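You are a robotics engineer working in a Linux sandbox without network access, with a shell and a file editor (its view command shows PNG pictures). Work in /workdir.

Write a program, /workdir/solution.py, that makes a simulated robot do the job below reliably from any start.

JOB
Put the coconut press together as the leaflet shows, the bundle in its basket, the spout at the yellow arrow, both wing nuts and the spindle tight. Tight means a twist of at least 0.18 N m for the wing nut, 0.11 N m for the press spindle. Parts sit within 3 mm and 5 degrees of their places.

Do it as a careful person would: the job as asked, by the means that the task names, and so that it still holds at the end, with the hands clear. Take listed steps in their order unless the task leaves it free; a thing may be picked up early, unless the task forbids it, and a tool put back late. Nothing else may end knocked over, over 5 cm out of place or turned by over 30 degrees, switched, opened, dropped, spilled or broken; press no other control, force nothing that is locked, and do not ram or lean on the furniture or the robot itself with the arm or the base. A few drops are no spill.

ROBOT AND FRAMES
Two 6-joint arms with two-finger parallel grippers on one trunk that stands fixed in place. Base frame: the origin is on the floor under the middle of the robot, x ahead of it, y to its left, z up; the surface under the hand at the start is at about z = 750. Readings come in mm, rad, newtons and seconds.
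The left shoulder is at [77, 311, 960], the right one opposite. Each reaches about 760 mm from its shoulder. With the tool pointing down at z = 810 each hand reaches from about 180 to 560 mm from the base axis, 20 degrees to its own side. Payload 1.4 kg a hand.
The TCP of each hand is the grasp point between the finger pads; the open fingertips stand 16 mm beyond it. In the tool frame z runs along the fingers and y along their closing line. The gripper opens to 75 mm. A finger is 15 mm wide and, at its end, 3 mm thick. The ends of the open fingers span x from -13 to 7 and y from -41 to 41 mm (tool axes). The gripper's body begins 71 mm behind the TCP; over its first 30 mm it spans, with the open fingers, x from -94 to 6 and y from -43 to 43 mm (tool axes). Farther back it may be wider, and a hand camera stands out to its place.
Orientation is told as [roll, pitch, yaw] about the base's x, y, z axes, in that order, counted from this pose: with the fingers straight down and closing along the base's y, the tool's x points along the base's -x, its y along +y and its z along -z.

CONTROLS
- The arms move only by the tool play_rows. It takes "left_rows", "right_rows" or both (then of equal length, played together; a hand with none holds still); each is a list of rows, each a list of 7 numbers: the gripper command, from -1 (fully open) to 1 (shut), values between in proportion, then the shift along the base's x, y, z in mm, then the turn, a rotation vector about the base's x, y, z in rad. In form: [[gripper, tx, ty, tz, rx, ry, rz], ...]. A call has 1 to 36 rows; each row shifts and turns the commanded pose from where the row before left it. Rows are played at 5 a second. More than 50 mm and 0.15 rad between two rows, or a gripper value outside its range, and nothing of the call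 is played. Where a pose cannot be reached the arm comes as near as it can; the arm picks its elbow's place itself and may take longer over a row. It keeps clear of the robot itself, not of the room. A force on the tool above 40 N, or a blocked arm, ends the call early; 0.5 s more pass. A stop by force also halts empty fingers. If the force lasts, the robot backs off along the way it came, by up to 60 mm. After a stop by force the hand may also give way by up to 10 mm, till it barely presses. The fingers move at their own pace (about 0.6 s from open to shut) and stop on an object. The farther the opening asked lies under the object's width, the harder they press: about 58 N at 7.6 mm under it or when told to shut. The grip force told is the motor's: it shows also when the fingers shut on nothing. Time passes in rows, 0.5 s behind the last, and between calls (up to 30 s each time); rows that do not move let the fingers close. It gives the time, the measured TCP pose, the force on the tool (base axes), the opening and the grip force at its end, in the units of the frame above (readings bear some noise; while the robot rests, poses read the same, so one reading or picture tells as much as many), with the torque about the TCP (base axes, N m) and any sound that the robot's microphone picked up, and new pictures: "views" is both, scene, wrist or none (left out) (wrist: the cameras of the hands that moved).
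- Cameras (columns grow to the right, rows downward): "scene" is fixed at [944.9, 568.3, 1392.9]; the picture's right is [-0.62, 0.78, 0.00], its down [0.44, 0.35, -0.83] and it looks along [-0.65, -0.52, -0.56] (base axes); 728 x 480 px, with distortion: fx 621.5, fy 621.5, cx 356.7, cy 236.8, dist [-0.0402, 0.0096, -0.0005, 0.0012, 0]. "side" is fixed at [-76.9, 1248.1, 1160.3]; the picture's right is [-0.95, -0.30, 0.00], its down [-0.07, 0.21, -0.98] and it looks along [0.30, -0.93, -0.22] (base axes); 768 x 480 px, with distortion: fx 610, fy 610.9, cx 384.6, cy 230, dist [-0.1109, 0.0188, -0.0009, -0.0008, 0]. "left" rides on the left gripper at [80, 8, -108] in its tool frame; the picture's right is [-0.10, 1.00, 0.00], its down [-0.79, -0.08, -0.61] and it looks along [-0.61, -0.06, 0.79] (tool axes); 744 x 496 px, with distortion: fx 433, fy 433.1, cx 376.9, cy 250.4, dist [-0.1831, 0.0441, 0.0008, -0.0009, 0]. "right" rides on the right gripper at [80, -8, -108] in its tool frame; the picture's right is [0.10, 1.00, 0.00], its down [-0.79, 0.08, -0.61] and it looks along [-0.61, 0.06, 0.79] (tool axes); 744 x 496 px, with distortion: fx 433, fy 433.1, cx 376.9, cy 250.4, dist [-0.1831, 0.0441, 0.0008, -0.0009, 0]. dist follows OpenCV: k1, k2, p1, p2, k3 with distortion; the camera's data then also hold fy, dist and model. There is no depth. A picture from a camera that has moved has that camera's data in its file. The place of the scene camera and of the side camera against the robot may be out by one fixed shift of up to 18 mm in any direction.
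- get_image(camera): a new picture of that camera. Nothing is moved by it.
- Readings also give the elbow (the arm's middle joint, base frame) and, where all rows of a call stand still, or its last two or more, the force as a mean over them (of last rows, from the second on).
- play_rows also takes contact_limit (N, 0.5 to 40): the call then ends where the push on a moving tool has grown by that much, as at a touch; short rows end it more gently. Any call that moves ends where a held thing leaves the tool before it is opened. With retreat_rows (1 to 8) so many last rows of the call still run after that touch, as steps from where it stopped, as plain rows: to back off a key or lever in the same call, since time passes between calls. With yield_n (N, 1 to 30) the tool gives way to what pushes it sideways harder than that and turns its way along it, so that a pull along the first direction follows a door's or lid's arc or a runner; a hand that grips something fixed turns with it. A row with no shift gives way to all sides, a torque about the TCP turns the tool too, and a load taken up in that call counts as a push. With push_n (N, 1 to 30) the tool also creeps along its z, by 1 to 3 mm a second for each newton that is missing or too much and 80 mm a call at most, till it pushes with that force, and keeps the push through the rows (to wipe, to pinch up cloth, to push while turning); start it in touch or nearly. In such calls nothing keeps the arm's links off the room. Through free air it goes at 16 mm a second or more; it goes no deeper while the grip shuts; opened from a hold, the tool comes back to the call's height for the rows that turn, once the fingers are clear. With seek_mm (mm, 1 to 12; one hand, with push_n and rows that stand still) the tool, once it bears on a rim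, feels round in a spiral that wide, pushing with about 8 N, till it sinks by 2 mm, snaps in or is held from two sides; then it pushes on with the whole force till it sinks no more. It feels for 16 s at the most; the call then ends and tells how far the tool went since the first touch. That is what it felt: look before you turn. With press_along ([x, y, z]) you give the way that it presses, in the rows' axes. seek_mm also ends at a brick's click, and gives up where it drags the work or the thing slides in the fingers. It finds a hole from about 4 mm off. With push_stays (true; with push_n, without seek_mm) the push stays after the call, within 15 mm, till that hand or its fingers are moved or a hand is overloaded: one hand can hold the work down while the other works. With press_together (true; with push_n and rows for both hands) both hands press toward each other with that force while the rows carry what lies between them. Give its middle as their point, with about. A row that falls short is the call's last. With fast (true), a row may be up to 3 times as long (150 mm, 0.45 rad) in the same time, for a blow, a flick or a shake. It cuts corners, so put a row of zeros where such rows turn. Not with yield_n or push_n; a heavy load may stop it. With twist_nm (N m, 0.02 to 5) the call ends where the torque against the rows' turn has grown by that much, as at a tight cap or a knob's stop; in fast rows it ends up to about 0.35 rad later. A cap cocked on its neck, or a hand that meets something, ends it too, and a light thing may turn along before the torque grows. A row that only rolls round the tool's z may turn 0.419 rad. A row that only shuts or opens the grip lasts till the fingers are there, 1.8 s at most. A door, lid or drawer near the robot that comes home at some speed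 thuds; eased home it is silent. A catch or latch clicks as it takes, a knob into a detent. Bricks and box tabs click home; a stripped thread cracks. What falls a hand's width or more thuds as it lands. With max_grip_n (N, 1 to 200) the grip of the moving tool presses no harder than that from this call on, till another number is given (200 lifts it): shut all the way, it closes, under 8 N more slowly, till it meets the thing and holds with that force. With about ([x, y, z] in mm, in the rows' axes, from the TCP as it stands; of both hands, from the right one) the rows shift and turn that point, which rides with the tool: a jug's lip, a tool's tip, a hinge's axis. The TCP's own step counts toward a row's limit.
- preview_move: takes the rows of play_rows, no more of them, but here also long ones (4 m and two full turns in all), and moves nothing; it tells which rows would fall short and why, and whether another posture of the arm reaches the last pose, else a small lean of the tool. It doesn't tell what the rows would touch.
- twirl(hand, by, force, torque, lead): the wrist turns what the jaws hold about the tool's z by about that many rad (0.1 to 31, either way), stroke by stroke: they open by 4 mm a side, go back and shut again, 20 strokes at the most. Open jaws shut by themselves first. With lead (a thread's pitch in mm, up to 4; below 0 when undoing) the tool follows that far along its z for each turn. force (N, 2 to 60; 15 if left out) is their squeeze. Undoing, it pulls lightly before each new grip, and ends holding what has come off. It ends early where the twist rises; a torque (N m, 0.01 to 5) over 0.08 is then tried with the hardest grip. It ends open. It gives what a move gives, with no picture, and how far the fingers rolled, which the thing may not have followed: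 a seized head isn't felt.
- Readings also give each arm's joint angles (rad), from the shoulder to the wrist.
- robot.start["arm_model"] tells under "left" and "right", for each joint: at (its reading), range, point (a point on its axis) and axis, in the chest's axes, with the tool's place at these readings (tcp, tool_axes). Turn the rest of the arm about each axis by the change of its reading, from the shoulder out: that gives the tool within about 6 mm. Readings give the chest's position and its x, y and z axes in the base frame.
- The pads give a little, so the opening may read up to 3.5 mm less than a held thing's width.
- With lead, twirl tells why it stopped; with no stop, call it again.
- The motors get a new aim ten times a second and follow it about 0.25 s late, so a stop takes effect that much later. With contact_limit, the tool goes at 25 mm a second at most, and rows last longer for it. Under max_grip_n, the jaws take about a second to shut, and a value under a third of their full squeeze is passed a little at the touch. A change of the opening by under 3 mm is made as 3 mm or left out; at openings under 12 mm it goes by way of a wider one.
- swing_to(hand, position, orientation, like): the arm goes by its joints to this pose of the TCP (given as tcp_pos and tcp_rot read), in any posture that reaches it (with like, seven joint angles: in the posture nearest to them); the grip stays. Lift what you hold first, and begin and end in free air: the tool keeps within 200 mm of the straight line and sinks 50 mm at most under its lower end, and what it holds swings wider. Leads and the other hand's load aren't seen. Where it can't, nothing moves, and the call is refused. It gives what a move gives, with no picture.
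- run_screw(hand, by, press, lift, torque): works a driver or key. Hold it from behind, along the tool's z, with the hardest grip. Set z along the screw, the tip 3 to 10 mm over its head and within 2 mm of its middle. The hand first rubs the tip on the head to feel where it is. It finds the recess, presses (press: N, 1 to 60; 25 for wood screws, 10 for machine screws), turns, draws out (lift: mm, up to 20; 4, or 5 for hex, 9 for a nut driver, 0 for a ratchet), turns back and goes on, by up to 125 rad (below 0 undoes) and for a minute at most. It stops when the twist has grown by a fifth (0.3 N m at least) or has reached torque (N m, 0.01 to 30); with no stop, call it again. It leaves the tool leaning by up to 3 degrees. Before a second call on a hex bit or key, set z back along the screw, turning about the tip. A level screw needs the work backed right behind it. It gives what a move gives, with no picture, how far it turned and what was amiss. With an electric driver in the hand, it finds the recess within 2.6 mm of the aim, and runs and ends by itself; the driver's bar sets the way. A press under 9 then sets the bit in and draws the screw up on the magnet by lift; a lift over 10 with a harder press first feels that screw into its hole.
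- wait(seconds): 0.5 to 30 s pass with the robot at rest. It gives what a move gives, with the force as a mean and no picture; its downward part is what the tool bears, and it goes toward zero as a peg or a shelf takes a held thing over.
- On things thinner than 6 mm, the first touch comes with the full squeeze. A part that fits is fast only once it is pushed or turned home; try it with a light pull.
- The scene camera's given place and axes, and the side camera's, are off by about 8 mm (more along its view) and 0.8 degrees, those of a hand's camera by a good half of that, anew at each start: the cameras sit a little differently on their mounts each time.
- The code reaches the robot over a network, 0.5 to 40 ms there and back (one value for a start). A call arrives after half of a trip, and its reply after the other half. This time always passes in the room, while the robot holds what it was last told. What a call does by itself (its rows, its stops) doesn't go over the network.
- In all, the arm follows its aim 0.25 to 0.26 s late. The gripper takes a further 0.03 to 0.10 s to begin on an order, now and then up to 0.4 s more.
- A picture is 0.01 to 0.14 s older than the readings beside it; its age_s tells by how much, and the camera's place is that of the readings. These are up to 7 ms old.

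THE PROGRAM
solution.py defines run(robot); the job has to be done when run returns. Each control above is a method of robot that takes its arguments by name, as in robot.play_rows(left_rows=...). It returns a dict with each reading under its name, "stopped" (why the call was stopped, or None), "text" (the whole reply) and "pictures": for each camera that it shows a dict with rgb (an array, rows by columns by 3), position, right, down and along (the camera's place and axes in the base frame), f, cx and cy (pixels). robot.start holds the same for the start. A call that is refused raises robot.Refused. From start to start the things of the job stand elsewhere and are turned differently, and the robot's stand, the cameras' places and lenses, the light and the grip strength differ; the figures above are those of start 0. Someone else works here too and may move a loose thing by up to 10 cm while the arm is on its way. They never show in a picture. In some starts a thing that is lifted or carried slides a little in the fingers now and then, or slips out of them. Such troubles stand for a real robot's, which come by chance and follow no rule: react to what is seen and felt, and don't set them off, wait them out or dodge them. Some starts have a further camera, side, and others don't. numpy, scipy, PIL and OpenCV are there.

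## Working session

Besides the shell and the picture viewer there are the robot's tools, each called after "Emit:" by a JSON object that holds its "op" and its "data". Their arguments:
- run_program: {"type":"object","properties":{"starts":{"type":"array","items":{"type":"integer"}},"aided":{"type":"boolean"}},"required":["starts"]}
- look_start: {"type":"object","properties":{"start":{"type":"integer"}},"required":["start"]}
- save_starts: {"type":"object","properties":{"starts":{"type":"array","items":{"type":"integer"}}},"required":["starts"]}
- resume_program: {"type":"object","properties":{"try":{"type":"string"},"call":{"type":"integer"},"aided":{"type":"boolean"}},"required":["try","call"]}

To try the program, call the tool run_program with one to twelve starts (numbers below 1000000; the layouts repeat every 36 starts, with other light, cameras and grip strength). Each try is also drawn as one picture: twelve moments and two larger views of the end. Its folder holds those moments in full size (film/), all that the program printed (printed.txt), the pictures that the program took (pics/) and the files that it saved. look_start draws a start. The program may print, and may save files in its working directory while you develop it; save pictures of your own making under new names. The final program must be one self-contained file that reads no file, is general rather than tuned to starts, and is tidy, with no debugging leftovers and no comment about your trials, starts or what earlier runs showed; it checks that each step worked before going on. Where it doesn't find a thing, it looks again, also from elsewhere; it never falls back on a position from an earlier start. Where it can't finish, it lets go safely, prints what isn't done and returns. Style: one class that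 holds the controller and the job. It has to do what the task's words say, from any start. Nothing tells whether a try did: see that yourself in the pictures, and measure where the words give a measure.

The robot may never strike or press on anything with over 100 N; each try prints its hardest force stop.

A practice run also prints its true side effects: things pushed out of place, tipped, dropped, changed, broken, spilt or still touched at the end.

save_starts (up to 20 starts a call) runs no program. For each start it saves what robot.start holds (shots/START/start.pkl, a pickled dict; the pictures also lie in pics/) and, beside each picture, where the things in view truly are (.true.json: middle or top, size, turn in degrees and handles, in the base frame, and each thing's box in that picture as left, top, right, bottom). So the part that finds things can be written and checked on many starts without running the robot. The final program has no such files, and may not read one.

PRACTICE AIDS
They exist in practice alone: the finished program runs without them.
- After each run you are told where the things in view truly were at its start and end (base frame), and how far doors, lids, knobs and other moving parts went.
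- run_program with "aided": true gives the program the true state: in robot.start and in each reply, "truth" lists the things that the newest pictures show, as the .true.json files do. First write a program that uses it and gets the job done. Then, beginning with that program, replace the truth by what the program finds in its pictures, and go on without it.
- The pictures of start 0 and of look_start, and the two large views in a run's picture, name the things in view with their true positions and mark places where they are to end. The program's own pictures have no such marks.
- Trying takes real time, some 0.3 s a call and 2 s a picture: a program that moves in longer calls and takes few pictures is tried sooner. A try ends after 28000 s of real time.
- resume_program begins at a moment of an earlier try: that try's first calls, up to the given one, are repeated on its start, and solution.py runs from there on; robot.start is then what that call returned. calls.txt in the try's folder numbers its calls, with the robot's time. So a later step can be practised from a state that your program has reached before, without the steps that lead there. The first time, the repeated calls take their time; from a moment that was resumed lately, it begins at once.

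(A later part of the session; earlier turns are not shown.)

```bash
cd /workdir; cat src/h_look.py src/i_grasp.py
```

```text
    # ------------------------------------------------------------ looking

    def picture(self, arm):
        view = prepare(self.robot.get_image(camera=arm.name)['pictures'][arm.name], arm)
        if not arm.mounted and arm.load is None:
            self.find_mount(view)
        return view

    def find_mount(self, view):
        """Finds how a camera sits on its hand from the outlines of the fingers."""
        camera = view.arm.camera
        mount, rates = camera.T, np.eye(len(self.spread))[camera.slot]
        for reach in (None, None, 4):
            gone = step_between(camera.T, mount)
            fit = match_edges(view, finger_edges(view, mount, view.arm.opening), np.diag(sigmas(5.5, .006) ** 2),
                              -gone, reach)
            mount = nudged(mount, fit.step)
        if fit.match > .65:
            self.learn(rates, fit.information / 3, (fit.vector + fit.information @ gone) / 3,
                       np.diag(sigmas(.15, .001) ** 2))
            view.arm.mounted = True

    def blinds(self, arm, but=()):
        """All that may hide something from a hand's camera."""
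        return self.bodies(but) + self.arm_bodies(self.other(arm)) + hand_bodies(self.place(arm), arm.opening)

    def track(self, view, thing, new=False):
        """Corrects the belief by a thing's edges. Tells whether it is there, or None if the picture cannot show it."""
        camera, T, body = self.place(view.arm.camera), self.place(thing), thing.shape
        rates = self.rates_against(thing, view.arm.camera)
        sight = (T - camera)[:3, 3]
        noise = body.rough ** 2 * block_diag(np.eye(3) + np.outer(sight, sight) * 2 / body.radius ** 2,
                                             np.eye(3) * 2 / body.radius ** 2)
        spread = rates @ self.spread @ rates.T + noise
        scope = FIRST_SCOPE if new else spread + np.diag(sigmas(1.2, .5 / body.radius) ** 2)
        blinds = self.blinds(view.arm, [thing])
        fit = fit_shape(view, camera, T, body, scope, blinds) if norm(sight) < 650 else None
        if fit is None or (fit.margin < 0 and fit.shown < .6):
            return None
        if fit.margin < 0:
            thing.credit -= .35 * fit.shown * (thing.parent is None)
            return False
        step = step_between(T, fit.T)
        if step @ np.linalg.solve(np.eye(6) + fit.information @ spread, fit.information @ step) > 30:
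            expected = fit_shape(view, camera, T, body, spread / 9, blinds)
            if expected and expected.match > .82 * fit.match:
                fit, noise = expected, 4 * noise
            elif thing.done or (fit.shown < 1 and not new):
                return None
            else:
                self.doubt(thing, norm(step[:3]), norm(step[3:]))
        self.learn(rates, fit.information, fit.vector, noise)
        thing.credit = min(1., thing.credit + 2 * fit.shown * fit.margin)
        thing.last = carry(self.place(thing), body.middle)
        return True

    def find_heading(self, view, thing):
        """Turns a thing about its axis to where the picture shows its telltale, if that is not where it was."""
        camera, T, body = self.place(view.arm.camera), self.place(thing), thing.shape
        scope, blinds = np.diag(sigmas(2, .02) ** 2), self.blinds(view.arm, [thing])
        scope[3:, 3:] += np.outer(T[:3, 2], T[:3, 2]) * .1 ** 2
        best, heading = .45, 0.
        for angle in circle(24)[:24 // body.ways]:
            fit = fit_shape(view, camera, T @ about_z(angle), body, scope, blinds)
            merit = fit.telltale + .25 * (angle == 0) if fit and fit.match > body.match else 0
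            if merit > best:
                best, heading = merit, yaw_of(inverse(T) @ fit.T)
            if angle == 0 and merit > .6:
                break
        if abs(heading) > .03:
            thing.T = thing.T @ about_z(heading)
            self.doubt(thing, 0, min(abs(heading), .15) * np.abs(thing.T[:3, 2]))

    def look(self, arm, things, turned=None):
        """Takes a picture with a hand's camera and tells for each of the things whether it is where it should be."""
        view = self.picture(arm)
        if turned and turned.shape.ways:
            self.find_heading(view, turned)
        return [self.track(view, thing) for thing in things]

    def look_at(self, arm, thing, **options):
        """Like look, for one thing that may have shifted a little; its neighbours tell where the camera is."""
        self.doubt(thing, 3, .05)
        neighbours = [other for other in self.known([thing]) if other.parent is not thing]
        return self.look(arm, neighbours + [thing], **options)[-1]

    def viewpoint(self, arm, points, away, but=(), bonus=lambda rays: -rays[:, 2], shun=()):
        """A posture from which the hand's camera sees the points from about that far, or None."""
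        points, mount = np.reshape(points, (-1, 3)), arm.camera.T
        axes = Rotation.random(9000, self.dice).as_matrix()
        rays = axes @ mount[:3, :3] @ unit(np.array([0, -.27, 1]))
        ranges = away * self.dice.uniform(.9, 1.5, len(axes)) ** 2
        eyes = points.mean(0) - ranges[:, None] * rays
        q = self.posture_for(arm, pose(eyes - axes @ mount[:3, 3], axes))
        merit = bonus(rays) - np.abs(np.log(ranges / away)) - .12 * norm(q - arm.q, axis=1) - .2 * axes[:, 2, 2]
        fit = np.flatnonzero((leeway(q) > .1) & (np.abs(q[:, 4] - np.pi / 2) < .9) & (rays[:, 2] < 0))
        fit = fit[np.argsort(-merit[fit])][:400]
        bodies = self.obstacles(arm) + list(shun)
        fit = fit[self.room(arm, q[fit], bodies) > 25] if len(fit) else fit
        for point in points:
            toward = eyes[fit] - point
            merit[fit] -= 2 / len(points) * (cast(self.obstacles(arm, but), point, unit(toward))[0] < ranges[fit])
        return q[fit[np.argmax(merit[fit])]] if len(fit) else None

    def nearer_arm(self, point):
        """The empty hand that is nearer to a point."""
        return min(self.arms, key=lambda arm: (arm.load is not None, norm(point - shoulder(arm.side))))

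    def scan(self, arm):
        """Takes a picture and searches it for the things that are not known."""
        view = self.picture(arm)
        for thing in self.known():
            self.track(view, thing)
        camera = self.place(arm.camera)
        blinds = self.blinds(arm, [thing for thing in self.known() if thing.shape.level == TABLE])
        maps, sightings = chart(view, camera, blinds), []
        shot = Record(arm=arm, picture=view.picture, reply=self.reply, camera=camera)
        for body in {id(thing.shape): thing.shape for thing in self.things.values() if thing.credit <= 0}.values():
            for T, merit in search(view, camera, maps, body, self.dice):
                fit = merit > .4 and fit_shape(view, camera, T, body, FIRST_SCOPE, blinds)
                if fit and fit.margin > 0 and (fit.telltale > .22 or not body.marked):
                    merit += fit.margin * min(fit.shown, .8 * fit.edges.weight.sum() / body.radius)
                    merit -= .1 * has_fallen(body, T) + .05 * max(fit.surprise - 2, 0)
                    sightings.append(Record(shot=shot, shape=body, T=T, middle=carry(T, body.middle), merit=merit))
        return sightings

    def recall(self, shot):
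        """Goes back to the readings of an earlier picture, and gives that picture."""
        self.read(shot.reply)
        return prepare(shot.picture, shot.arm)

    def is_vacant(self, thing, T):
        """Whether the thing could be at this pose: within the arms' range, and not inside something else."""
        body, middle = thing.shape, carry(T, thing.shape.middle)
        others = [(self.place(other), other.shape) for other in self.known([thing]) if other.parent is not thing
                  and other.parent not in self.arms and (other.shape.level == TABLE) == (body.level == TABLE)]
        return (min(norm((middle - shoulder(side))[:2]) for side in (1, -1)) < 760
                and clearance([(B, b) for B, b in self.bounds if b is SURROUNDINGS], middle[None]) > 0
                and clearance(others, carry(T, body.skin)) > -6
                and all(norm((carry(B, b.middle) - middle)[:2]) > .7 * (b.half[1] + body.half[1]) for B, b in others))

    def identify(self, sightings, things, least):
        """Takes for each unknown thing the best sighting that the other pictures bear out."""
        now, shots = self.reply, {id(sighting.shot): sighting.shot for sighting in sightings}

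        def support(one):
            return one.merit + .2 * max([0] + [other.merit for other in sightings if other.shape is one.shape
                                               and other.shot is not one.shot and norm(other.middle - one.middle) < 20])

        for one, thing in product(sorted(sightings, key=support, reverse=True), things):
            if one.shape is thing.shape and thing.credit <= 0 and support(one) >= least:
                view, last = self.recall(one.shot), thing.last
                change = self.place(view.arm.camera) @ inverse(one.shot.camera)
                T = nudged(one.T, FLAT * step_between(one.T, change @ one.T))
                if self.is_vacant(thing, T):
                    self.assume(thing, T, sigmas([40, 40, 4], [.12, .12, .3]) * thing.shape.freedom + sigmas(.1, .001))
                    thing.credit = .5 if self.track(view, thing, new=True) else 0.
                    for shot in shots.values():
                        if thing.credit > 0 and shot is not one.shot:
                            self.track(self.recall(shot), thing)
                    thing.last = thing.last if thing.credit > 0 else last
                one.merit = -1
        self.read(now)

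    def find(self, thing):
        """Searches for a thing that is not known: where it was last, round about, and all over the bench."""
        sightings = []
        for count in range(24):
            if thing.credit > 0:
                return
            spot = carry(self.bench, self.dice.uniform(-1, 1, 3) * [160, 520, 0])
            if thing.last is not None and (count < 6 or count % 3 == 0):
                spot[:2] = thing.last[:2] + self.dice.normal(size=2) * min(25 * count, 120)
            arm = self.nearer_arm(spot)
            if self.go_and_see(arm, spot + 20 * Z, 300):
                sightings += self.scan(arm)
                self.identify(sightings, self.things.values(), max(.5, .8 - .05 * count))
        if thing.credit <= 0:
            raise RuntimeError(f'the {thing.name} is nowhere to be seen')

    def survey(self):
        """Looks over the whole bench from above with both hands, and finds all that is on it."""
        sightings = []
        for arm in self.arms:
            self.park(arm)
        for arm in self.arms:
            for q in (PARKED, *SURVEY):
                self.travel(arm, q)
                sightings += self.scan(arm)
            self.park(arm)
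        boards = [thing for thing in self.things.values() if thing.shape is TRAY]
        self.identify(sightings, [self.base] + boards, .6)
        for board in boards:
            self.find(board)
        right, left = sorted((self.place(board)[:3, 3] for board in boards), key=lambda point: point[1])
        self.bench = pose((left + right) / 2, turn(turn_onto(Y, unit(left - right)) * Z))
        self.bounds = [(self.bench, SURROUNDINGS)]
        self.identify(sightings, self.things.values(), .58)
        for thing in self.things.values():
            if thing.credit < 1 and thing.shape is not SOCKET:
                self.inspect(thing)
        self.bounds += [(self.place(thing), PEG) for thing in self.known() if thing.shape is TUBE]

    def go_and_see(self, arm, point, away, but=()):
        """Brings an empty hand's camera to where it sees a point; tells whether there is such a place."""
        self.park(self.other(arm))
        q = self.viewpoint(arm, point, away, but)
        if q is not None:
            arm.grip = 75.
            self.travel(arm, q)
        return q is not None

    def inspect(self, thing):
        """Takes a close look at a thing; one that is not where it was is searched for."""
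        for _ in range(6):
            self.find(thing)
            middle = carry(self.place(thing), thing.shape.middle)
            arm = self.nearer_arm(middle)
            self.go_and_see(arm, middle, 170 + thing.shape.radius, [thing])
            there = self.look_at(arm, thing, turned=thing)
            if there:
                return
            if there is not None:
                self.lose(thing)
        raise RuntimeError(f'the {thing.name} cannot be made out')

    # ------------------------------------------------------------ taking and putting down

    def merits(self, arm, thing, poses, grips, rise, widest=RELEASE, back=APPROACH, grace=0.):
        """How well (0 to 1) the arm could hold the thing at each pose by each grip, lift it and draw back from it."""
        tools = (poses[:, None] @ grips.tool).reshape(-1, 4, 4)
        openings = np.tile(np.minimum(grips.opening, widest), len(poses))
        bodies, merit, least = self.bodies([thing]), 1. * (tools[:, 2, 2] < .6), thing.shape.elbow_room - grace
        stages = [(lift, 0) for lift in np.linspace(rise, 0, int(rise / 25) + 2)] + [(0, back), (0, back / 2)] * (back > 0)
        for with_room, (lift, back), opening in product((False, True), stages, np.unique(openings)):
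            rows = np.flatnonzero((merit > 0) & (openings == opening))
            for some in np.array_split(rows, len(rows) // 1000 + 1) if len(rows) else ():
                q = self.posture_for(arm, raised(tools[some], lift) @ pose(-back * Z))
                ease = ramp(self.room(arm, q, bodies, opening), least, 4) if with_room else ramp(leeway(q), .03, .3)
                merit[some] = np.minimum(merit[some], ease)
        return (merit * ramp(-tools[:, 2, 2], -.6, 1.)).reshape(len(poses), len(grips.tool))

    def spare_places(self, thing, count=80):
        """Poses in which the thing could be put down on a free part of a board; one that lies need not stand yet."""
        body, boards = thing.shape, [self.place(board) for board in self.things.values() if board.shape is TRAY]
        rests, now = body.rests[:1], self.place(thing)
        if has_fallen(body, now):
            rests, count = body.rests[poise(body, body.rests) > poise(body, now) - .3], 3 * count
        spots = self.dice.uniform(-1, 1, (5 * count, 3)) * (TRAY.half - body.half[0] - 8) * [1, 1, 0] + BOARD * Z
        poses = np.array(boards)[self.dice.integers(len(boards), size=len(spots))] @ pose(spots)
        rests = self.dice.choice((rests[:, None] @ about_z(circle(body.ways or 12))).reshape(-1, 4, 4), len(spots))
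        rests = pose(-carry(rests, [body.middle])[:, 0] * [1, 1, 0]) @ rests
        poses = poses @ about_z(self.dice.uniform(0, 2 * np.pi, len(spots))) @ rests
        others = [(T, other) for T, other in self.bodies([thing]) + self.bounds if other is not TRAY]
        return poses[clearance(others, carry(poses, body.skin)) > 15][:count]

    def best_plan(self, thing, taking, goals, rise, enough):
        """The arm and the grip for the thing, and where to put it down first if no grip serves both ends.

        taking tells how well each arm can take it by each grip."""
        grips = grips_of(thing.shape)

        def best(arm, merit, count, poses, rise):
            rows = np.argsort(-merit * self.dice.uniform(.3, 1, len(merit)))[:np.clip(np.count_nonzero(merit), 1, count)]
            both = merit[rows] * self.merits(arm, thing, poses, subset(grips, rows), rise)
            return both.max(1), rows[both.argmax(1)]

        plans = [Record(merit=merit, arm=arm, row=row, stopover=None) for arm, merits in zip(self.arms, taking)
                 for merit, row in zip(*best(arm, merits, 500, goals, rise))]
        if max(plan.merit for plan in plans) < enough:
            places = self.spare_places(thing)
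            onward = np.max([best(arm, self.merits(arm, thing, goals, grips, rise).max(0) * grips.worth, 120, places,
                                  LIFT)[0] for arm in self.arms], 0)
            hope = .02 * (1.1 + poise(thing.shape, places))
            plans += [Record(merit=.5 * min(merit, onward[k] + hope[k] * merit ** .3), arm=arm, row=row, stopover=places[k])
                      for arm, merits in zip(self.arms, taking)
                      for k, (merit, row) in enumerate(zip(*best(arm, merits, 60, places, LIFT)))]
        return max(plans, key=lambda plan: plan.merit)

    def plan_grip(self, thing, goals, rise, lift, enough):
        """How to take the thing, or None; if no plain grip will do, with less room or with the hand askew."""
        here, best = self.place(thing)[None], Record(merit=0.)
        for grace, slant in ((0, SLANTS[0]), *product([2.5], SLANTS)):
            grips = slanted(grips_of(thing.shape), slant)
            taking = grips.worth * [self.merits(arm, thing, here, grips, lift, 75, grace=grace)[0] for arm in self.arms]
            if taking.max() > best.merit:
                plan = self.best_plan(thing, taking, goals, rise, enough)
                plan.grip = subset(grips, plan.row)
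                best = max(best, plan, key=lambda plan: plan.merit)
            if best.merit > .015 or (taking.max() > .05 and best.merit > 0):
                break
        return best if best.merit > 0 else None

    def still_there(self, arm, thing, T):
        """Looks whether the thing is still at this pose."""
        if self.look_at(arm, thing) is False:
            self.lose(thing)
        step = step_between(T, self.place(thing))
        return thing.credit > 0 and norm(step[:3]) < 10 and norm(step[3:]) < .25

    def take(self, arm, thing, grip):
        """Shuts the hand on the thing; tells whether it has it."""
        self.park(self.other(arm))
        planned, arm.grip = self.place(thing), grip.opening
        if self.travel(arm, self.posture_for(arm, planned @ grip.tool @ pose(-APPROACH * Z))):
            distrust(thing.shape, grip)
            return False
        if not self.still_there(arm, thing, planned):
            return False
        self.glide(arm, self.place(thing) @ grip.tool)
        self.doubt(thing, 1, .02)
        there = self.look(arm, [thing])[0] is not False
        if there and self.miss(arm, self.place(thing) @ grip.tool) > 2.5:
            self.glide(arm, self.place(thing) @ grip.tool)
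        if there and self.miss(arm, self.place(thing) @ grip.tool) < 7:
            self.set_grip(arm, 0, 4, max_grip_n=thing.shape.squeeze)
            if max(grip.width - 6, .3 * grip.width) < arm.opening < grip.opening - 9:
                self.attach(thing, arm)
                thing.T = about_pads(grip.slant) @ thing.T
                arm.held, arm.hold = min(arm.opening, grip.width), grip
                return True
        self.draw_back(arm, grip.opening)
        distrust(thing.shape, grip)
        return False

    def check_load(self, arm):
        """Looks how the load sits in the fingers."""
        thing, view = arm.load, self.picture(arm)
        swivels = np.vstack([np.outer([0, -1, -.5], arm.hold.slant), self.dice.normal(size=(20, 3)) * [.2, .5, .2]])
        best, found = .05, thing.T
        for count, T in enumerate(self.place(arm) @ about_pads(swivels) @ thing.T):
            fit = fit_shape(view, self.place(arm.camera), T, thing.shape, np.diag(sigmas(3, .08) ** 2) * (1 + count % 3),
                            self.blinds(arm, [thing]))
            if fit and fit.margin * fit.shown > best + .05 * (count > 0):
                best, found = fit.margin * fit.shown, inverse(self.place(arm)) @ fit.T
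            if best > .25:
                break
        step = step_between(thing.T, found)
        thing.T = found if norm(step[:3]) > 3 or norm(step[3:]) > .1 else thing.T
        self.doubt(thing, 2, .06)
        self.track(view, thing)

    def draw_back(self, arm, opening):
        self.set_grip(arm, opening)
        self.glide(arm, self.place(arm) @ pose(-APPROACH * Z))

    def let_go(self, arm, parent=None):
        """Eases the arm off, opens the hand and draws it back."""
        thing = arm.load
        self.play(arm, np.tile(arm.q + np.clip(arm.aim - arm.q, -FRICTION / 2, FRICTION / 2), (2, 1)))
        self.attach(thing, parent)
        self.draw_back(arm, min(arm.hold.opening, RELEASE))
        self.doubt(thing, 1.5, .03)

    def held_merits(self, arm, poses, rise):
        """The merits of the present grip for bringing the load to each of these poses."""
        grip = Record(tool=inverse(arm.load.T)[None], opening=np.array([arm.hold.opening]))
        return self.merits(arm, arm.load, poses, grip, rise, grace=3.3)[:, 0]

    def bring(self, arm, T):
        """Carries the load to this pose; tells whether it got there."""
        cut = self.travel(arm, np.clip(self.posture_for(arm, T @ inverse(arm.load.T)), LOWEST, HIGHEST))
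        self.check_load(arm)
        return cut is None

    def put_down(self, arm, T=None):
        """Sets the load down on a board: at this pose if the grip allows it, or else wherever it does."""
        thing = arm.load
        if T is None or self.held_merits(arm, T[None], LIFT)[0] <= 0:
            places = self.spare_places(thing, 200)
            T = places[self.held_merits(arm, places, LIFT).argmax()]
        if self.bring(arm, raised(T, LIFT)):
            self.glide(arm, raised(T, -3.) @ inverse(thing.T), .25)
            self.let_go(arm)
            self.doubt(thing, 3, .1)
            self.look(arm, [thing])

    def park(self, arm):
        if norm(arm.q - PARKED) > .15:
            self.travel(arm, PARKED)

    def fetch(self, thing, seats, rise):
        """Gets the thing into a hand that can bring it to one of these seats on the base; gives the arm and the seat."""
        enough = .1
        for _ in range(10):
            arm = thing.parent
            if arm not in self.arms:
                self.inspect(thing)
                lift = rise if thing.parent is self.base else LIFT
                plan = self.plan_grip(thing, self.place(self.base) @ seats, rise, lift, enough)
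                if plan is None:
                    self.lose(thing)
                    raise InterruptedError
                arm = plan.arm
                if not self.take(arm, thing, plan.grip):
                    continue
                self.glide(arm, raised(self.place(arm), lift))
                self.check_load(arm)
                if plan.stopover is not None:
                    self.put_down(arm, plan.stopover)
                    enough /= 5
                    continue
            merits = self.held_merits(arm, self.place(self.base) @ seats, rise)
            if merits.max() > 0:
                return arm, seats[merits.argmax()]
            distrust(thing.shape, arm.hold)
            self.put_down(arm)
        raise RuntimeError(f'the {thing.name} could not be picked up')
```

```bash
cd /workdir; cat src/j_fit.py src/k_screw.py src/l_job.py
```

```text
    # ------------------------------------------------------------ fitting parts

    def press_parts(self):
        return [self.base] + [thing for thing in self.known() if thing.parent is self.base]

    def watch(self, arm, points, sweep):
        """Brings the other hand's camera to where it sees these points from the side, clear of these tool poses."""
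        watcher, own = self.other(arm), unit(points.mean(0) - self.place(arm.camera)[:3, 3])
        shun = [(T, HAND_SPACE) for T in sweep]
        q = self.viewpoint(watcher, points, 190 + .5 * norm(np.ptp(points, axis=0)), self.press_parts() + [arm.load],
                           lambda rays: -1.5 * (rays @ own) ** 2 - 2 * (rays[:, 2] + .45) ** 2, shun)
        if q is not None:
            watcher.grip = 75.
            self.travel(watcher, q)

    def look_twice(self, arm, shift, rotation):
        """Looks with both cameras at the press and at the load, which may have slid by about so much."""
        self.doubt(arm.load, shift, rotation)
        self.doubt(self.base, .3, .003)
        seen = [self.look(viewer, self.press_parts() + [arm.load], arm.load) for viewer in (arm, self.other(arm))]
        if seen[0][0] is False and not seen[1][0] and self.base.credit < .6:
            raise InterruptedError
        if not (seen[0][-1] or seen[1][-1]):
            self.check_load(arm)

    def hover(self, arm, seat, height, within):
        """Holds the load this high over its seat, as both cameras see it; tells whether the grip allows that."""
        for _ in range(5):
            self.look_twice(arm, .4, .01)
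            if not self.can_seat(arm, seat):
                return False
            target = raised(self.place(self.base) @ seat, height) @ inverse(arm.load.T)
            miss = self.miss(arm, target)
            if miss > 4:
                self.glide(arm, raised(target, min(miss / 2, 8)), .3)
                self.glide(arm, target, .3)
            self.arrive(arm, target, -Z, within, 6)
            if miss < 2.5:
                break
        return True

    def can_seat(self, arm, seat):
        return arm.load is not None and self.held_merits(arm, (self.place(self.base) @ seat)[None], LIFT)[0] > 0

    def offset(self, thing, seat):
        """How far the thing is from a seat on the base: sideways, and upward."""
        T = inverse(self.place(self.base) @ seat) @ self.place(thing)
        return np.array([norm(T[:2, 3]), T[2, 3]])

    def lower(self, arm, by, pace):
        """Goes straight on down with the same lead of the aim."""
        self.drive(arm, self.line(arm, raised(self.place(arm), -by)), pace, arm.aim - arm.q)

    def shake(self, arm, seat, height):
        """Eases off a load that has caught at this height over its seat, and jiggles it about the right line."""
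        shifts = self.dice.normal(size=(8, 3)) * np.linspace([4, 4, 0], 0, 8) + np.outer(height + np.linspace(3, -4, 8), Z)
        tools = pose(shifts) @ self.place(self.base) @ seat @ inverse(arm.load.T)
        self.drive(arm, np.clip(self.posture_for(arm, tools), LOWEST, HIGHEST), .15)

    def sink(self, arm, seat, top):
        """Lowers the load from this height; it goes on pressing only if the load has gone in."""
        self.lower(arm, min(top + 4, 16), .1)
        before = np.inf
        for _ in range(6 if top > 20 else 2):
            height = self.offset(arm.load, seat)[1]
            if not 1.3 < height < max(top - 7, 4):
                return
            if height > max(4, .5 * before):
                self.shake(arm, seat, height)
            self.lower(arm, self.offset(arm.load, seat)[1] + 4, .3 if height > 30 else .2)
            before = height

    def set_in(self, arm, seat, step):
        """Lines the load up and lowers it; lets go if it has gone home, and else lifts it again."""
        thing = arm.load
        if all(self.hover(arm, seat, height, step.within) for height in step.hovers):
            self.sink(arm, seat, step.hovers[-1])
            self.look_twice(arm, 1.5, .03)
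        if all(self.offset(thing, seat) < step.slack):
            self.let_go(arm, self.base)
            for viewer in self.arms:
                self.look(viewer, self.press_parts(), thing)
        else:
            self.glide(arm, raised(self.place(arm), step.hovers[0] + 14 - self.offset(thing, seat)[1]))

    def sits(self, step):
        """Whether a step's part is believed to be in its place."""
        thing = self.things[step.name]
        return (thing.parent is self.base and all(self.offset(thing, step.seats[0]) - .8 < step.slack)
                and lean_of(thing.T) < step.lean
                and (thing.shape.ways != 1 or abs(yaw_of(thing.T)) < (.08 if thing.done else .04)))

    def fit(self, step):
        """Puts a step's part in its place."""
        thing, rise = self.things[step.name], step.hovers[0] + 14
        arm, seat = self.fetch(thing, step.seats, rise)
        goal = self.place(self.base) @ seat
        if self.bring(arm, raised(goal, rise)):
            self.watch(arm, carry(raised(goal, rise - 18), guides_of(thing.shape)),
                       raised(goal, np.linspace(0, rise, 3)) @ inverse(thing.T))
            for _ in range(4):
                if self.can_seat(arm, seat):
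                    self.set_in(arm, seat, step)

    # ------------------------------------------------------------ screwing

    def upright(self, thing):
        T = self.place(thing)
        return pose(T[:3, 3]) @ about_z(yaw_of(T))

    def plan_stroke(self, arm, thing, T, loose=True):
        """The grip from which the arm can turn a part at this pose farthest, and how far.

        A grip across the tips of the wings is shunned unless the part is sure to be loose."""
        grips = thing.shape.twists
        merit = self.merits(arm, thing, T @ about_z(np.arange(30) * -.13), grips, STROKE_LIFT, back=0, grace=3.3)
        merit = np.minimum.accumulate(merit * (merit > .27)) ** .2
        best = np.argmax(merit.sum(0) * grips.worth * np.where(loose | (grips.width < 40), 1, .2))
        return subset(grips, best), .13 * max(np.count_nonzero(merit[:, best]) - 1, 0)

    def arc(self, arm, thing, tool, start, end):
        """The postures in which the tool goes round the part's axis, from one angle to another."""
        axis = self.upright(thing)
        angles = np.linspace(start, end, int(abs(end - start) / .06) + 2)
        q = self.posture_for(arm, axis @ about_z(angles) @ inverse(axis) @ tool)
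        return np.clip(q[leeway(q) >= min(.02, leeway(q).max())], LOWEST, HIGHEST)

    def turned_since(self, arm, T):
        """The angle by which the tool has gone clockwise since it had this pose."""
        return 2 - wrapped(yaw_of(self.place(arm) @ inverse(T)) + 2)

    def regrip(self, arm, thing, grip):
        """Takes the open hand back round the part and shuts it there; tells whether it has the part as planned."""
        now, planned = self.place(arm), self.upright(thing)
        above, arm.grip = raised(planned @ grip.tool, STROKE_LIFT), grip.opening
        if norm((now - above)[:3, 3]) > 40:
            if self.travel(arm, self.posture_for(arm, above)):
                return False
        else:
            back = self.arc(arm, thing, above, -self.turned_since(arm, above), 0)
            self.drive(arm, np.vstack([self.line(arm, raised(now, above[2, 3] - now[2, 3])), back]), .16, spin=2.5)
        self.doubt(thing, [.1, .1, .4], [.005, .005, .1])
        self.doubt(self.base, .3, .003)
        seen = self.look(arm, [self.base, self.things['beam'], thing], thing)[-1]
        thing.credit -= 0 if seen else .3
        if min(thing.credit, self.base.credit) <= 0:
            raise InterruptedError
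        if not seen or abs(yaw_of(inverse(planned) @ self.upright(thing))) > .2:
            return False
        self.glide(arm, self.upright(thing) @ grip.tool, .3, spin=1)
        self.set_grip(arm, 0, max_grip_n=200)
        return -4 < arm.opening - grip.width < 3

    def torque_on(self, arm, thing):
        """The twist (N m) with which the part resists the hand."""
        force, torque = (np.array(self.reply[arm.name + name]) for name in ('_ft_force', '_wrist_torque'))
        return torque[2] + np.cross((self.place(arm) - self.place(thing))[:3, 3], force)[2] / 1000

    def tighten(self, arm, thing, angle, torque):
        """Turns on in small steps, by this angle at most; tells whether the part came to resist with this torque."""
        felt, tight = [0.], False
        for q in self.arc(arm, thing, self.place(arm), 0, -angle)[1:]:
            if tight or (len(felt) > 5 and max(felt) < .12) or self.play(arm, np.tile(q, (2, 1))):
                break
            felt.append(self.torque_on(arm, thing))
            tight = max(np.mean(felt[-2:]), .75 * felt[-1]) > torque
        self.play(arm, np.linspace(arm.aim, arm.q, 3)[1:])
        return tight

    def stroke(self, arm, thing, angle, loose, torque):
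        """Turns the part in the fingers clockwise, slowly when it is nearly down; tells whether it got tight."""
        start = self.place(arm)
        cut = self.drive(arm, self.arc(arm, thing, raised(start, -1.5), 0, -angle), spin=2.2 if loose else .9,
                         twist_nm=.25 if loose else .14)
        tight = ('torque' in str(cut) or self.torque_on(arm, thing) > .22) and self.tighten(
            arm, thing, np.clip(angle - self.turned_since(arm, start) + .1, .2, 1.), torque)
        turned = self.turned_since(arm, start)
        thing.T = raised(thing.T, -turned / (2 * np.pi) * thing.shape.pitch) @ about_z(-turned)
        return tight

    def screw(self, step):
        """Runs a part down its thread stroke by stroke; tells whether it got tight where it should."""
        thing = self.things[step.name]
        arm = max(self.arms, key=lambda arm: sum(self.plan_stroke(arm, thing, T)[1]
                                                 for T in self.upright(thing) @ about_z(circle(8)[:4])))
        self.park(self.other(arm))
        for _ in range(70):
            loose = thing.T[2, 3] > step.tight + 1.2 + .6 * thing.shape.pitch
            grip, angle = self.plan_stroke(arm, thing, self.upright(thing), loose)
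            if angle == 0:
                return False
            tight = self.regrip(arm, thing, grip) and self.stroke(arm, thing, angle, loose, step.torque)
            self.set_grip(arm, grip.opening)
            if tight and thing.T[2, 3] < step.tight + 2 * thing.shape.pitch:
                self.draw_back(arm, grip.opening)
                return True
        return False

    # ------------------------------------------------------------ the steps in their order

    def better_place_for_base(self):
        """Where to slide the base, along the line of its rods, if one is too far off to have a nut turned on it."""
        poses = self.place(self.base) @ pose(np.outer(sorted(np.arange(-130, 131, 5), key=abs), X))
        rods = carry(poses, RODS[:, :3, 3])
        reach = np.min([norm((rods - shoulder(arm.side))[..., :2], axis=-1) for arm in self.arms], 0).max(1)
        free = clearance(self.bodies(self.press_parts()), carry(poses, BASE.skin))
        goal = poses[np.argmin(np.maximum(reach, SCREWING_REACH) + 1000 * (free < min(4, free[0])))]
        return goal if reach[0] > SCREWING_REACH + 15 and norm((goal - poses[0])[:3, 3]) > 28 else None

    def pull_base_near(self):
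        self.find(self.base)
        goal = self.better_place_for_base()
        if goal is None or any(arm.load for arm in self.arms):
            return
        plan = self.plan_grip(self.base, goal[None], 0, 0, 0)
        if plan and self.take(plan.arm, self.base, plan.grip):
            for _ in range(2):
                left = (goal - self.place(self.base))[:3, 3] * [1, 1, 0]
                if norm(left) > 6:
                    self.glide(plan.arm, pose(left + 10 * unit(left) + 22 * Z) @ self.place(plan.arm), .25)
            self.let_go(plan.arm)
            T = self.place(self.base)
            self.assume(self.base, pose([*T[:2, 3], TABLE]) @ about_z(yaw_of(T)), sigmas([6, 6, .1], [.001, .001, .1]))
            self.inspect(self.base)

    def look_in_seat(self, step):
        """Looks at a part that is on the press, or that was lost over its seat and may have fallen into it."""
        thing = self.things[step.name]
        middle = carry(self.place(self.base) @ step.seats[0], thing.shape.middle)
        if thing.parent is None and thing.last is not None and norm((thing.last - middle)[:2]) < 20:
            if thing.credit <= 0:
                self.assume(thing, step.seats[0], sigmas(3, .05), self.base)
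            self.attach(thing, self.base)
        if thing.parent is self.base:
            thing.credit = 1.
            self.inspect(thing)

    def do_step(self, step):
        thing = self.things[step.name]
        for _ in range(7):
            with suppress(InterruptedError, self.robot.Refused):
                self.pull_base_near()
                self.look_in_seat(step)
                if not self.sits(step):
                    self.fit(step)
                if self.sits(step) and (not step.torque or self.screw(step)):
                    return
        raise RuntimeError(f'the {thing.name} does not ' + ('get tight' if self.sits(step) else 'go into its place'))

    def stand_clear(self):
        for arm in self.arms:
            with suppress(InterruptedError):
                if arm.load:
                    self.put_down(arm)
            self.park(arm)

    def run(self):
        try:
            self.survey()
            for step in STEPS:
                self.do_step(step)
                self.things[step.name].done = True
            self.inspect(self.base)
        except (RuntimeError, self.robot.Refused) as trouble:
            print(f'Stopped because {trouble}.')
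        undone = [step.name for step in STEPS if not (self.things[step.name].done and self.sits(step))]
        print('Not done: ' + ', '.join(undone) + '.' if undone else 'The press is together and tight.')
        self.stand_clear()


def run(robot):
    PressJob(robot).run()
```

```bash
cd /workdir; cat tools/lg; wc -l runs/028_start32/log.txt 2>/dev/null || ls runs/028_start32 | head; tail -25 runs/028_start32/log.txt | cut -c1-220
```

```text
#!/bin/bash
# lg RUN [from] [to]
grep -v " see " /workdir/runs/$1*/log.txt | grep -v "  miss" | awk -v a=${2:-0} -v b=${3:-99999} '($1+0>=a && $1+0<=b) || $1!~/^[0-9]+$/' | cut -c1-${W:-190}
2610 runs/028_start32/log.txt
 841 1141.8 TEXT play_rows right hand out of reach, approached as far as the arm can: row 1 (row 1: the arm would meet the robot's body; short by 14.0 mm and 0.035 rad)
 841 1141.8 travel r [312.  90. 826.] a row fell short err [-118.4 -152.2 77.2 -20.0 0.3 -131.7] cpu2.0
 842 1141.8  see r beam True m0.62 w267 t0.00 [0.0 0.0 0.0 0.2 -0.1 -0.1] -> [344.3  78.1 793.3] y-21.0 l14.4
 842 1141.8 check_load right => lean 14.4 o31.7 cpu0.1
 842 1141.8 put_down right => None cpu2.2
 843 1144.5 TEXT play_rows right hand out of reach, approached as far as the arm can: row 1 (row 1: the arm would meet the robot's body; short by 15.0 mm and 0.017 rad)
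 843 1144.5 travel r [312.  90. 826.] a row fell short err [-7.5 -13.0 133.4 -4.2 -9.5 -160.0] cpu1.8
 844 1144.5  see r beam True m0.61 w267 t0.00 [-0.0 -0.0 -0.0 -0.1 0.0 0.0] -> [344.1  78.1 793.3] y-21.0 l14.4
 844 1144.5 check_load right => lean 14.4 o31.7 cpu0.1
 844 1144.5 put_down right => None cpu2.0
 845 1146.8 TEXT play_rows right hand out of reach, approached as far as the arm can: row 1 (row 1: the arm would meet the robot's body; short by 14.0 mm and 0.035 rad)
 845 1146.8 travel r [312.  90. 827.] a row fell short err [-117.8 -241.0 -2.9 -2.6 17.4 -54.3] cpu1.3
 846 1146.8  see r beam True m0.62 w266 t0.00 [0.0 0.0 0.0 0.0 -0.0 -0.0] -> [344.1  78.  793.4] y-21.0 l14.4
 846 1146.8 check_load right => lean 14.4 o31.7 cpu0.1
 846 1146.8 put_down right => None cpu1.5
 846 1146.8 TRUTH [489.0, -7.0, 830.0] -8.0 tube[86 0 72] y-15 t0 tube[-84 1 72] y-66 t0 pan[ 0 -14 27] y-1 t0 bundle[ 1 -3 50] y92 t0 basket[ 0 -3 57] y-106 t0 plate[ 0 -2 102] y-31 t0
 847 1152.1 travel l [ 306.  420. 1047.]  err [1.2 0.3 0.7 -0.1 0.1 -0.3] cpu0.1
 848 1155.4 TEXT play_rows right hand out of reach, approached as far as the arm can: row 1 (row 1: the arm would meet the robot's body; short by 14.0 mm and 0.035 rad)
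 848 1155.4 travel r [312.  90. 827.] a row fell short err [-150.6 -237.5 -3.5 -4.7 18.0 -71.5] cpu2.4
 849 1155.4  see r beam True m0.63 w266 t0.00 [0.1 -0.0 0.1 -0.0 -0.1 -0.0] -> [343.8  77.9 793.5] y-21.1 l14.4
 849 1155.4 check_load right => lean 14.4 o31.7 cpu0.1
 849 1155.4 put_down right => None cpu2.6
 850 1157.1 TEXT play_rows right hand out of reach, approached as far as the arm can: row 1 (row 1: the arm would meet the robot's body; short by 14.0 mm and 0.035 rad)
 850 1157.1 travel r [312.  90. 827.] a row fell short err [6.7 502.6 -221.4 -27.1 -56.5 5.1] cpu0.9
 850 1157.1 cpu 263.408945519
```

```bash
cd /workdir; cat tools/dev.py | head -120; cat tools/sc tools/si
```

```text
import pickle,time,traceback,os
np.set_printoptions(precision=2,suppress=True,linewidth=220)
LOG=open(os.environ.get('LOGF','log.txt'),'w');NOW=[0,0]
def say(*a): print('%4d %6.1f'%tuple(NOW),*a,file=LOG,flush=True)
class Spy:
    def __init__(s,r):
        s.r=r;s.start=dict(r.start);s.Refused=r.Refused;s.truth={};s.note(r.start)
        if len(s.start.get('pictures',{}))<3: s.start['pictures']=pickle.load(open('/workdir/shots/0/start.pkl','rb'))['pictures']
    def note(s,o):
        s.o=o;NOW[1]=o.get('t',NOW[1])
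        for n in {t['name'] for t in o.get('truth',[])}: s.truth[n]=[t for t in o['truth'] if t['name']==n]
    def __getattr__(s,n):
        def f(**k):
            o=getattr(s.r,n)(**k);NOW[0]+=1;s.note(o)
            x=[l for l in o['text'].split('\n') if not l.startswith(('t:','left_','right_','chest','left joints','right joints'))]
            x=[l for l in x if not l.startswith('stops so far')]
            if x and n!='get_image': say('TEXT',n,' | '.join(x)[:700])
            return o
        return f
_fit=fit_shape;LAST=[None]
def fit_shape(*a,**k):
    LAST[0]=_fit(*a,**k);return LAST[0]
def fmt(st): return '[%s]'%' '.join('%.1f'%x for x in st*[1,1,1,57.3,57.3,57.3])
class Dev(PressJob):
    def picture(s,arm):
        v=super().picture(arm);v.n=v.picture['n']=NOW[0];v.im=np.ascontiguousarray(s.robot.o['pictures'][arm.name]['rgb'][...,::-1]).copy();v.pic=s.robot.o['pictures'][arm.name]
        cv2.imwrite('v%04d.jpg'%v.n,v.im);s.dump('s%04d'%v.n,dict(v.pic,rgb=cv2.imencode('.png',v.im)[1]),arm.name);return v
    def dump(s,name,*more):
        st=dict(spread=s.spread.astype(np.float64),frames={f.name:{k:(getattr(v,'name',None) if k=='parent' else v) for k,v in vars(f).items() if k!='shape'} for f in s.frames},
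          arms={a.name:{k:(getattr(v,'name',None) if k=='load' else v) for k,v in vars(a).items() if k not in('camera','reply')} for a in s.arms},more=more,now=list(NOW),
          rest={k:v for k,v in vars(s).items() if k not in('robot','spread','frames','arms','left','right','things','base','reply','bounds')},bounds=[(T,[n for n in('UNSURVEYED','SURROUNDINGS','PEG') if globals()[n] is b][0]) for T,b in s.bounds])
        pickle.dump(st,open(name+'.pkl','wb'))
    def load(s,path):
        st=pickle.load(open(path,'rb'));s.spread=st['spread'];by={f.name:f for f in [*s.frames,*s.arms]};by[None]=None;vars(s).update(st['rest']);s.bounds=[(T,globals()[n]) for T,n in st['bounds']]
        for n,d in [*st['frames'].items(),*st['arms'].items()]: vars(by[n]).update({k:by[v] if k in('parent','load') else v for k,v in d.items()})
        NOW[:]=st['now'];return st['more']
    def track(s,v,t,new=False):
        T=s.place(t);t0=time.process_time();LAST[0]=None;r=super().track(v,t,new);f=LAST[0]
        if f is not None:
            say('  NEW' if new else ' see',v.arm.name[0],t.name,r,'m%.2f w%.0f t%.2f'%(f.match,f.edges.weight.sum(),f.telltale),fmt(step_between(T,f.T)),'->',s.place(t)[:3,3].round(1),'y%.1f l%.1f'%(57.3*yaw_of(s.place(t)),57.3*lean_of(s.place(t))))
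            if not hasattr(v,'im'): v.n=v.picture['n'];v.im=cv2.imread('v%04d.jpg'%v.n)
            for p,n,m,w in zip(f.edges.pixels,f.edges.normals,f.edges.rates@f.step,f.votes): cv2.circle(v.im,tuple(((p+m*n)*16).astype(int)),10,(255*(1-w),255*w*bool(r),255*(1-w*bool(r))),-1,cv2.LINE_AA,4)
            cv2.imwrite('v%04d.jpg'%v.n,v.im)
        return r
    def travel(s,arm,goal,*a,**k):
        t0=time.process_time();r=super().travel(arm,goal,*a,**k);say('travel',arm.name[0],s.place(arm)[:3,3].round(),r or '','err',fmt(step_between(tool_pose(arm.side,goal),arm.told)),'cpu%.1f'%(time.process_time()-t0));return r
    def miss(s,arm,target):
        say('  miss',fmt(step_between(target,s.place(arm))),((arm.aim-arm.q)*1e3).round());return super().miss(arm,target)
def run(robot):
    j=J[0]=Dev(Spy(robot))
    try: main(j)
    except Exception: say(traceback.format_exc());print(traceback.format_exc()[-600:])
    say('cpu',time.process_time())
def spy(name,show=lambda s,r,*a:r):
    f=getattr(Dev,name)
    def g(s,*a,**k):
        t0=time.process_time();r=f(s,*a,**k);say(name,*[x.name for x in a if hasattr(x,'name')],'=>',show(s,r,*a),'cpu%.1f'%(time.process_time()-t0));return r
    setattr(Dev,name,g)
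J=[None]
def wr(arm): return 'F%s M%s o%.1f'%(np.array(J[0].reply[arm.name+'_ft_force']),np.array(J[0].reply[arm.name+'_wrist_torque']),arm.opening)
def rel(s,t): return fmt(step_between(np.eye(4),inverse(s.place(s.base))@s.place(t))*[1,1,1,0,0,0])[:-13]+'] y%.1f l%.1f'%(57.3*yaw_of(inverse(s.place(s.base))@s.place(t)),57.3*lean_of(s.place(t)))
spy('plan_grip',lambda s,r,t,*a:r and str(r.grip.slant)*bool(norm(r.grip.slant))+'%s m%.2f tcp%s z%s x%s stop%s'%(r.arm.name,r.merit,r.grip.tool[:3,3].round(),(s.place(t)@r.grip.tool)[:3,2],(s.place(t)@r.grip.tool)[:3,0],None if r.stopover is None else r.stopover[:3,3].round()))
spy('take',lambda s,r,arm,t,g:(r,wr(arm),r and fmt(step_between(inverse(g.tool),t.T))))
spy('check_load',lambda s,r,arm:'lean %.1f o%.1f'%(57.3*lean_of(s.place(arm.load)),arm.opening))
spy('lower',lambda s,r,arm,by,*a:'%.1f %s rel%s'%(by,wr(arm),rel(s,arm.load)))
spy('shake',lambda s,r,arm,*a:'jiggle %s rel%s'%(wr(arm),rel(s,arm.load)));spy('hover',lambda s,r,arm,*a:rel(s,arm.load))
spy('set_in',lambda s,r,arm,seat,st:('HELD' if arm.load else 'released',rel(s,s.things[st.name])))
spy('regrip',lambda s,r,arm,t,g:'%s yaw %.0f lean %.0f o%.1f %s %s'%(r,57.3*yaw_of(g.tool),57.3*np.arccos(-g.tool[2,2]),arm.opening,fmt(step_between(s.upright(t)@g.tool,s.place(arm))),rel(s,t)))
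spy('stroke',lambda s,r,arm,t,a,*m:'%s %.0f %s'%(r,57.3*a,wr(arm)))
spy('torque_on',lambda s,r,arm,t:'%.2f o%.1f'%(r,arm.opening))
spy('tighten');spy('screw');spy('lose',lambda s,r,t:[(x['centre'],x['tilt']) for n,L in s.robot.truth.items() if t.name.split()[-1] in n for x in L]);spy('put_down');spy('survey',lambda s,r:[t.name for t in s.things.values() if t.credit<=0])
spy('scan',lambda s,r,arm:len(r))
_do=Dev.do_step
def do_step(s,st):
    say('=====',st.name);s.dump('cp_'+st.name.replace(' ','_'))
    try: _do(s,st)
    finally: tell(s)
def tell(s):
    T=s.robot.truth
    if 'press base' in T:
        b=T['press base'][0];B=inverse(pose([*b['centre'][:2],750])@about_z(np.radians(b['yaw'])));o=''
        for n,L in T.items():
            for t in L:
                p=carry(B,t.get('centre',[0,0,0]))
                if norm(p[:2])<110 and n!='press base': o+=' %s%s y%.0f t%.0f'%(n.split()[-1],p.round().astype(int),np.degrees(wrapped(np.radians(t['yaw']-b['yaw']))),t['tilt'])
        say('TRUTH',b['centre'],b['yaw'],' '.join(o.split()))
Dev.do_step=do_step
#!/usr/bin/env python3
import sys,re,glob
for d in sorted(glob.glob('/workdir/runs/'+sys.argv[1]+'*')):
    g=[0,0];tq=[];ang=[];z='';ft=0;last=''
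    for l in open(d+'/log.txt'):
        if ' regrip ' in l: g['=> True' in l]+=1;z=re.findall(r'\[(.*?)\]',l)[1].split()[2];last=' '.join(l.split('=>')[1].split()[1:6]);tq=[];h=l.split()[3][0]
        elif 'torque_on' in l: tq.append(l.split('=>')[1].split()[0][1:])
        elif ' stroke ' in l: ang.append(int(l.split('=>')[1].split()[1]))
        elif ' tighten ' in l and 'False' in l: ft+=1
        elif ' screw ' in l:
            print(d.split('start')[1],l.split()[3][:3],h,l.split('=>')[1].split()[0][0],'ok%d no%d ft%d'%(g[1],g[0],ft),'ang%d'%(sum(ang)/max(1,len(ang))),'z',z,last,' '.join(tq[-7:]));g=[0,0];ang=[];ft=0
#!/usr/bin/env python3
# compact list of set_in attempts: si RUNPREFIX part
import sys,re,glob
for d in sorted(glob.glob('/workdir/runs/'+sys.argv[1]+'*')):
    cur=''
    for l in open(d+'/log.txt'):
        m=re.search(r'\[(\S+) (\S+) (\S+?)[ \]].*y(\S+) l([\d.]+)',l.split('rel[')[-1].join(['[','']) if 'rel[' in l else l)
        if ' hover ' in l: cur+=' H(%s %s)'%m.groups()[:2]
        elif ' lower ' in l or ' jiggle ' in l: cur+=' %s%s,%s,%s/%.0fN'%('J'*('jiggle' in l),*m.groups()[:3],float(re.search(r'F\[(.*?)\]',l)[1].split()[2]))
        elif ' set_in ' in l:
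            if re.search(sys.argv[2],l): print(d.split('start')[1],'HELD' if 'HELD' in l else 'ok  ',cur,'' if 'HELD' in l else '=> %s %s %s l%s'%(*m.groups()[:3],m[5]))
            cur=''
```

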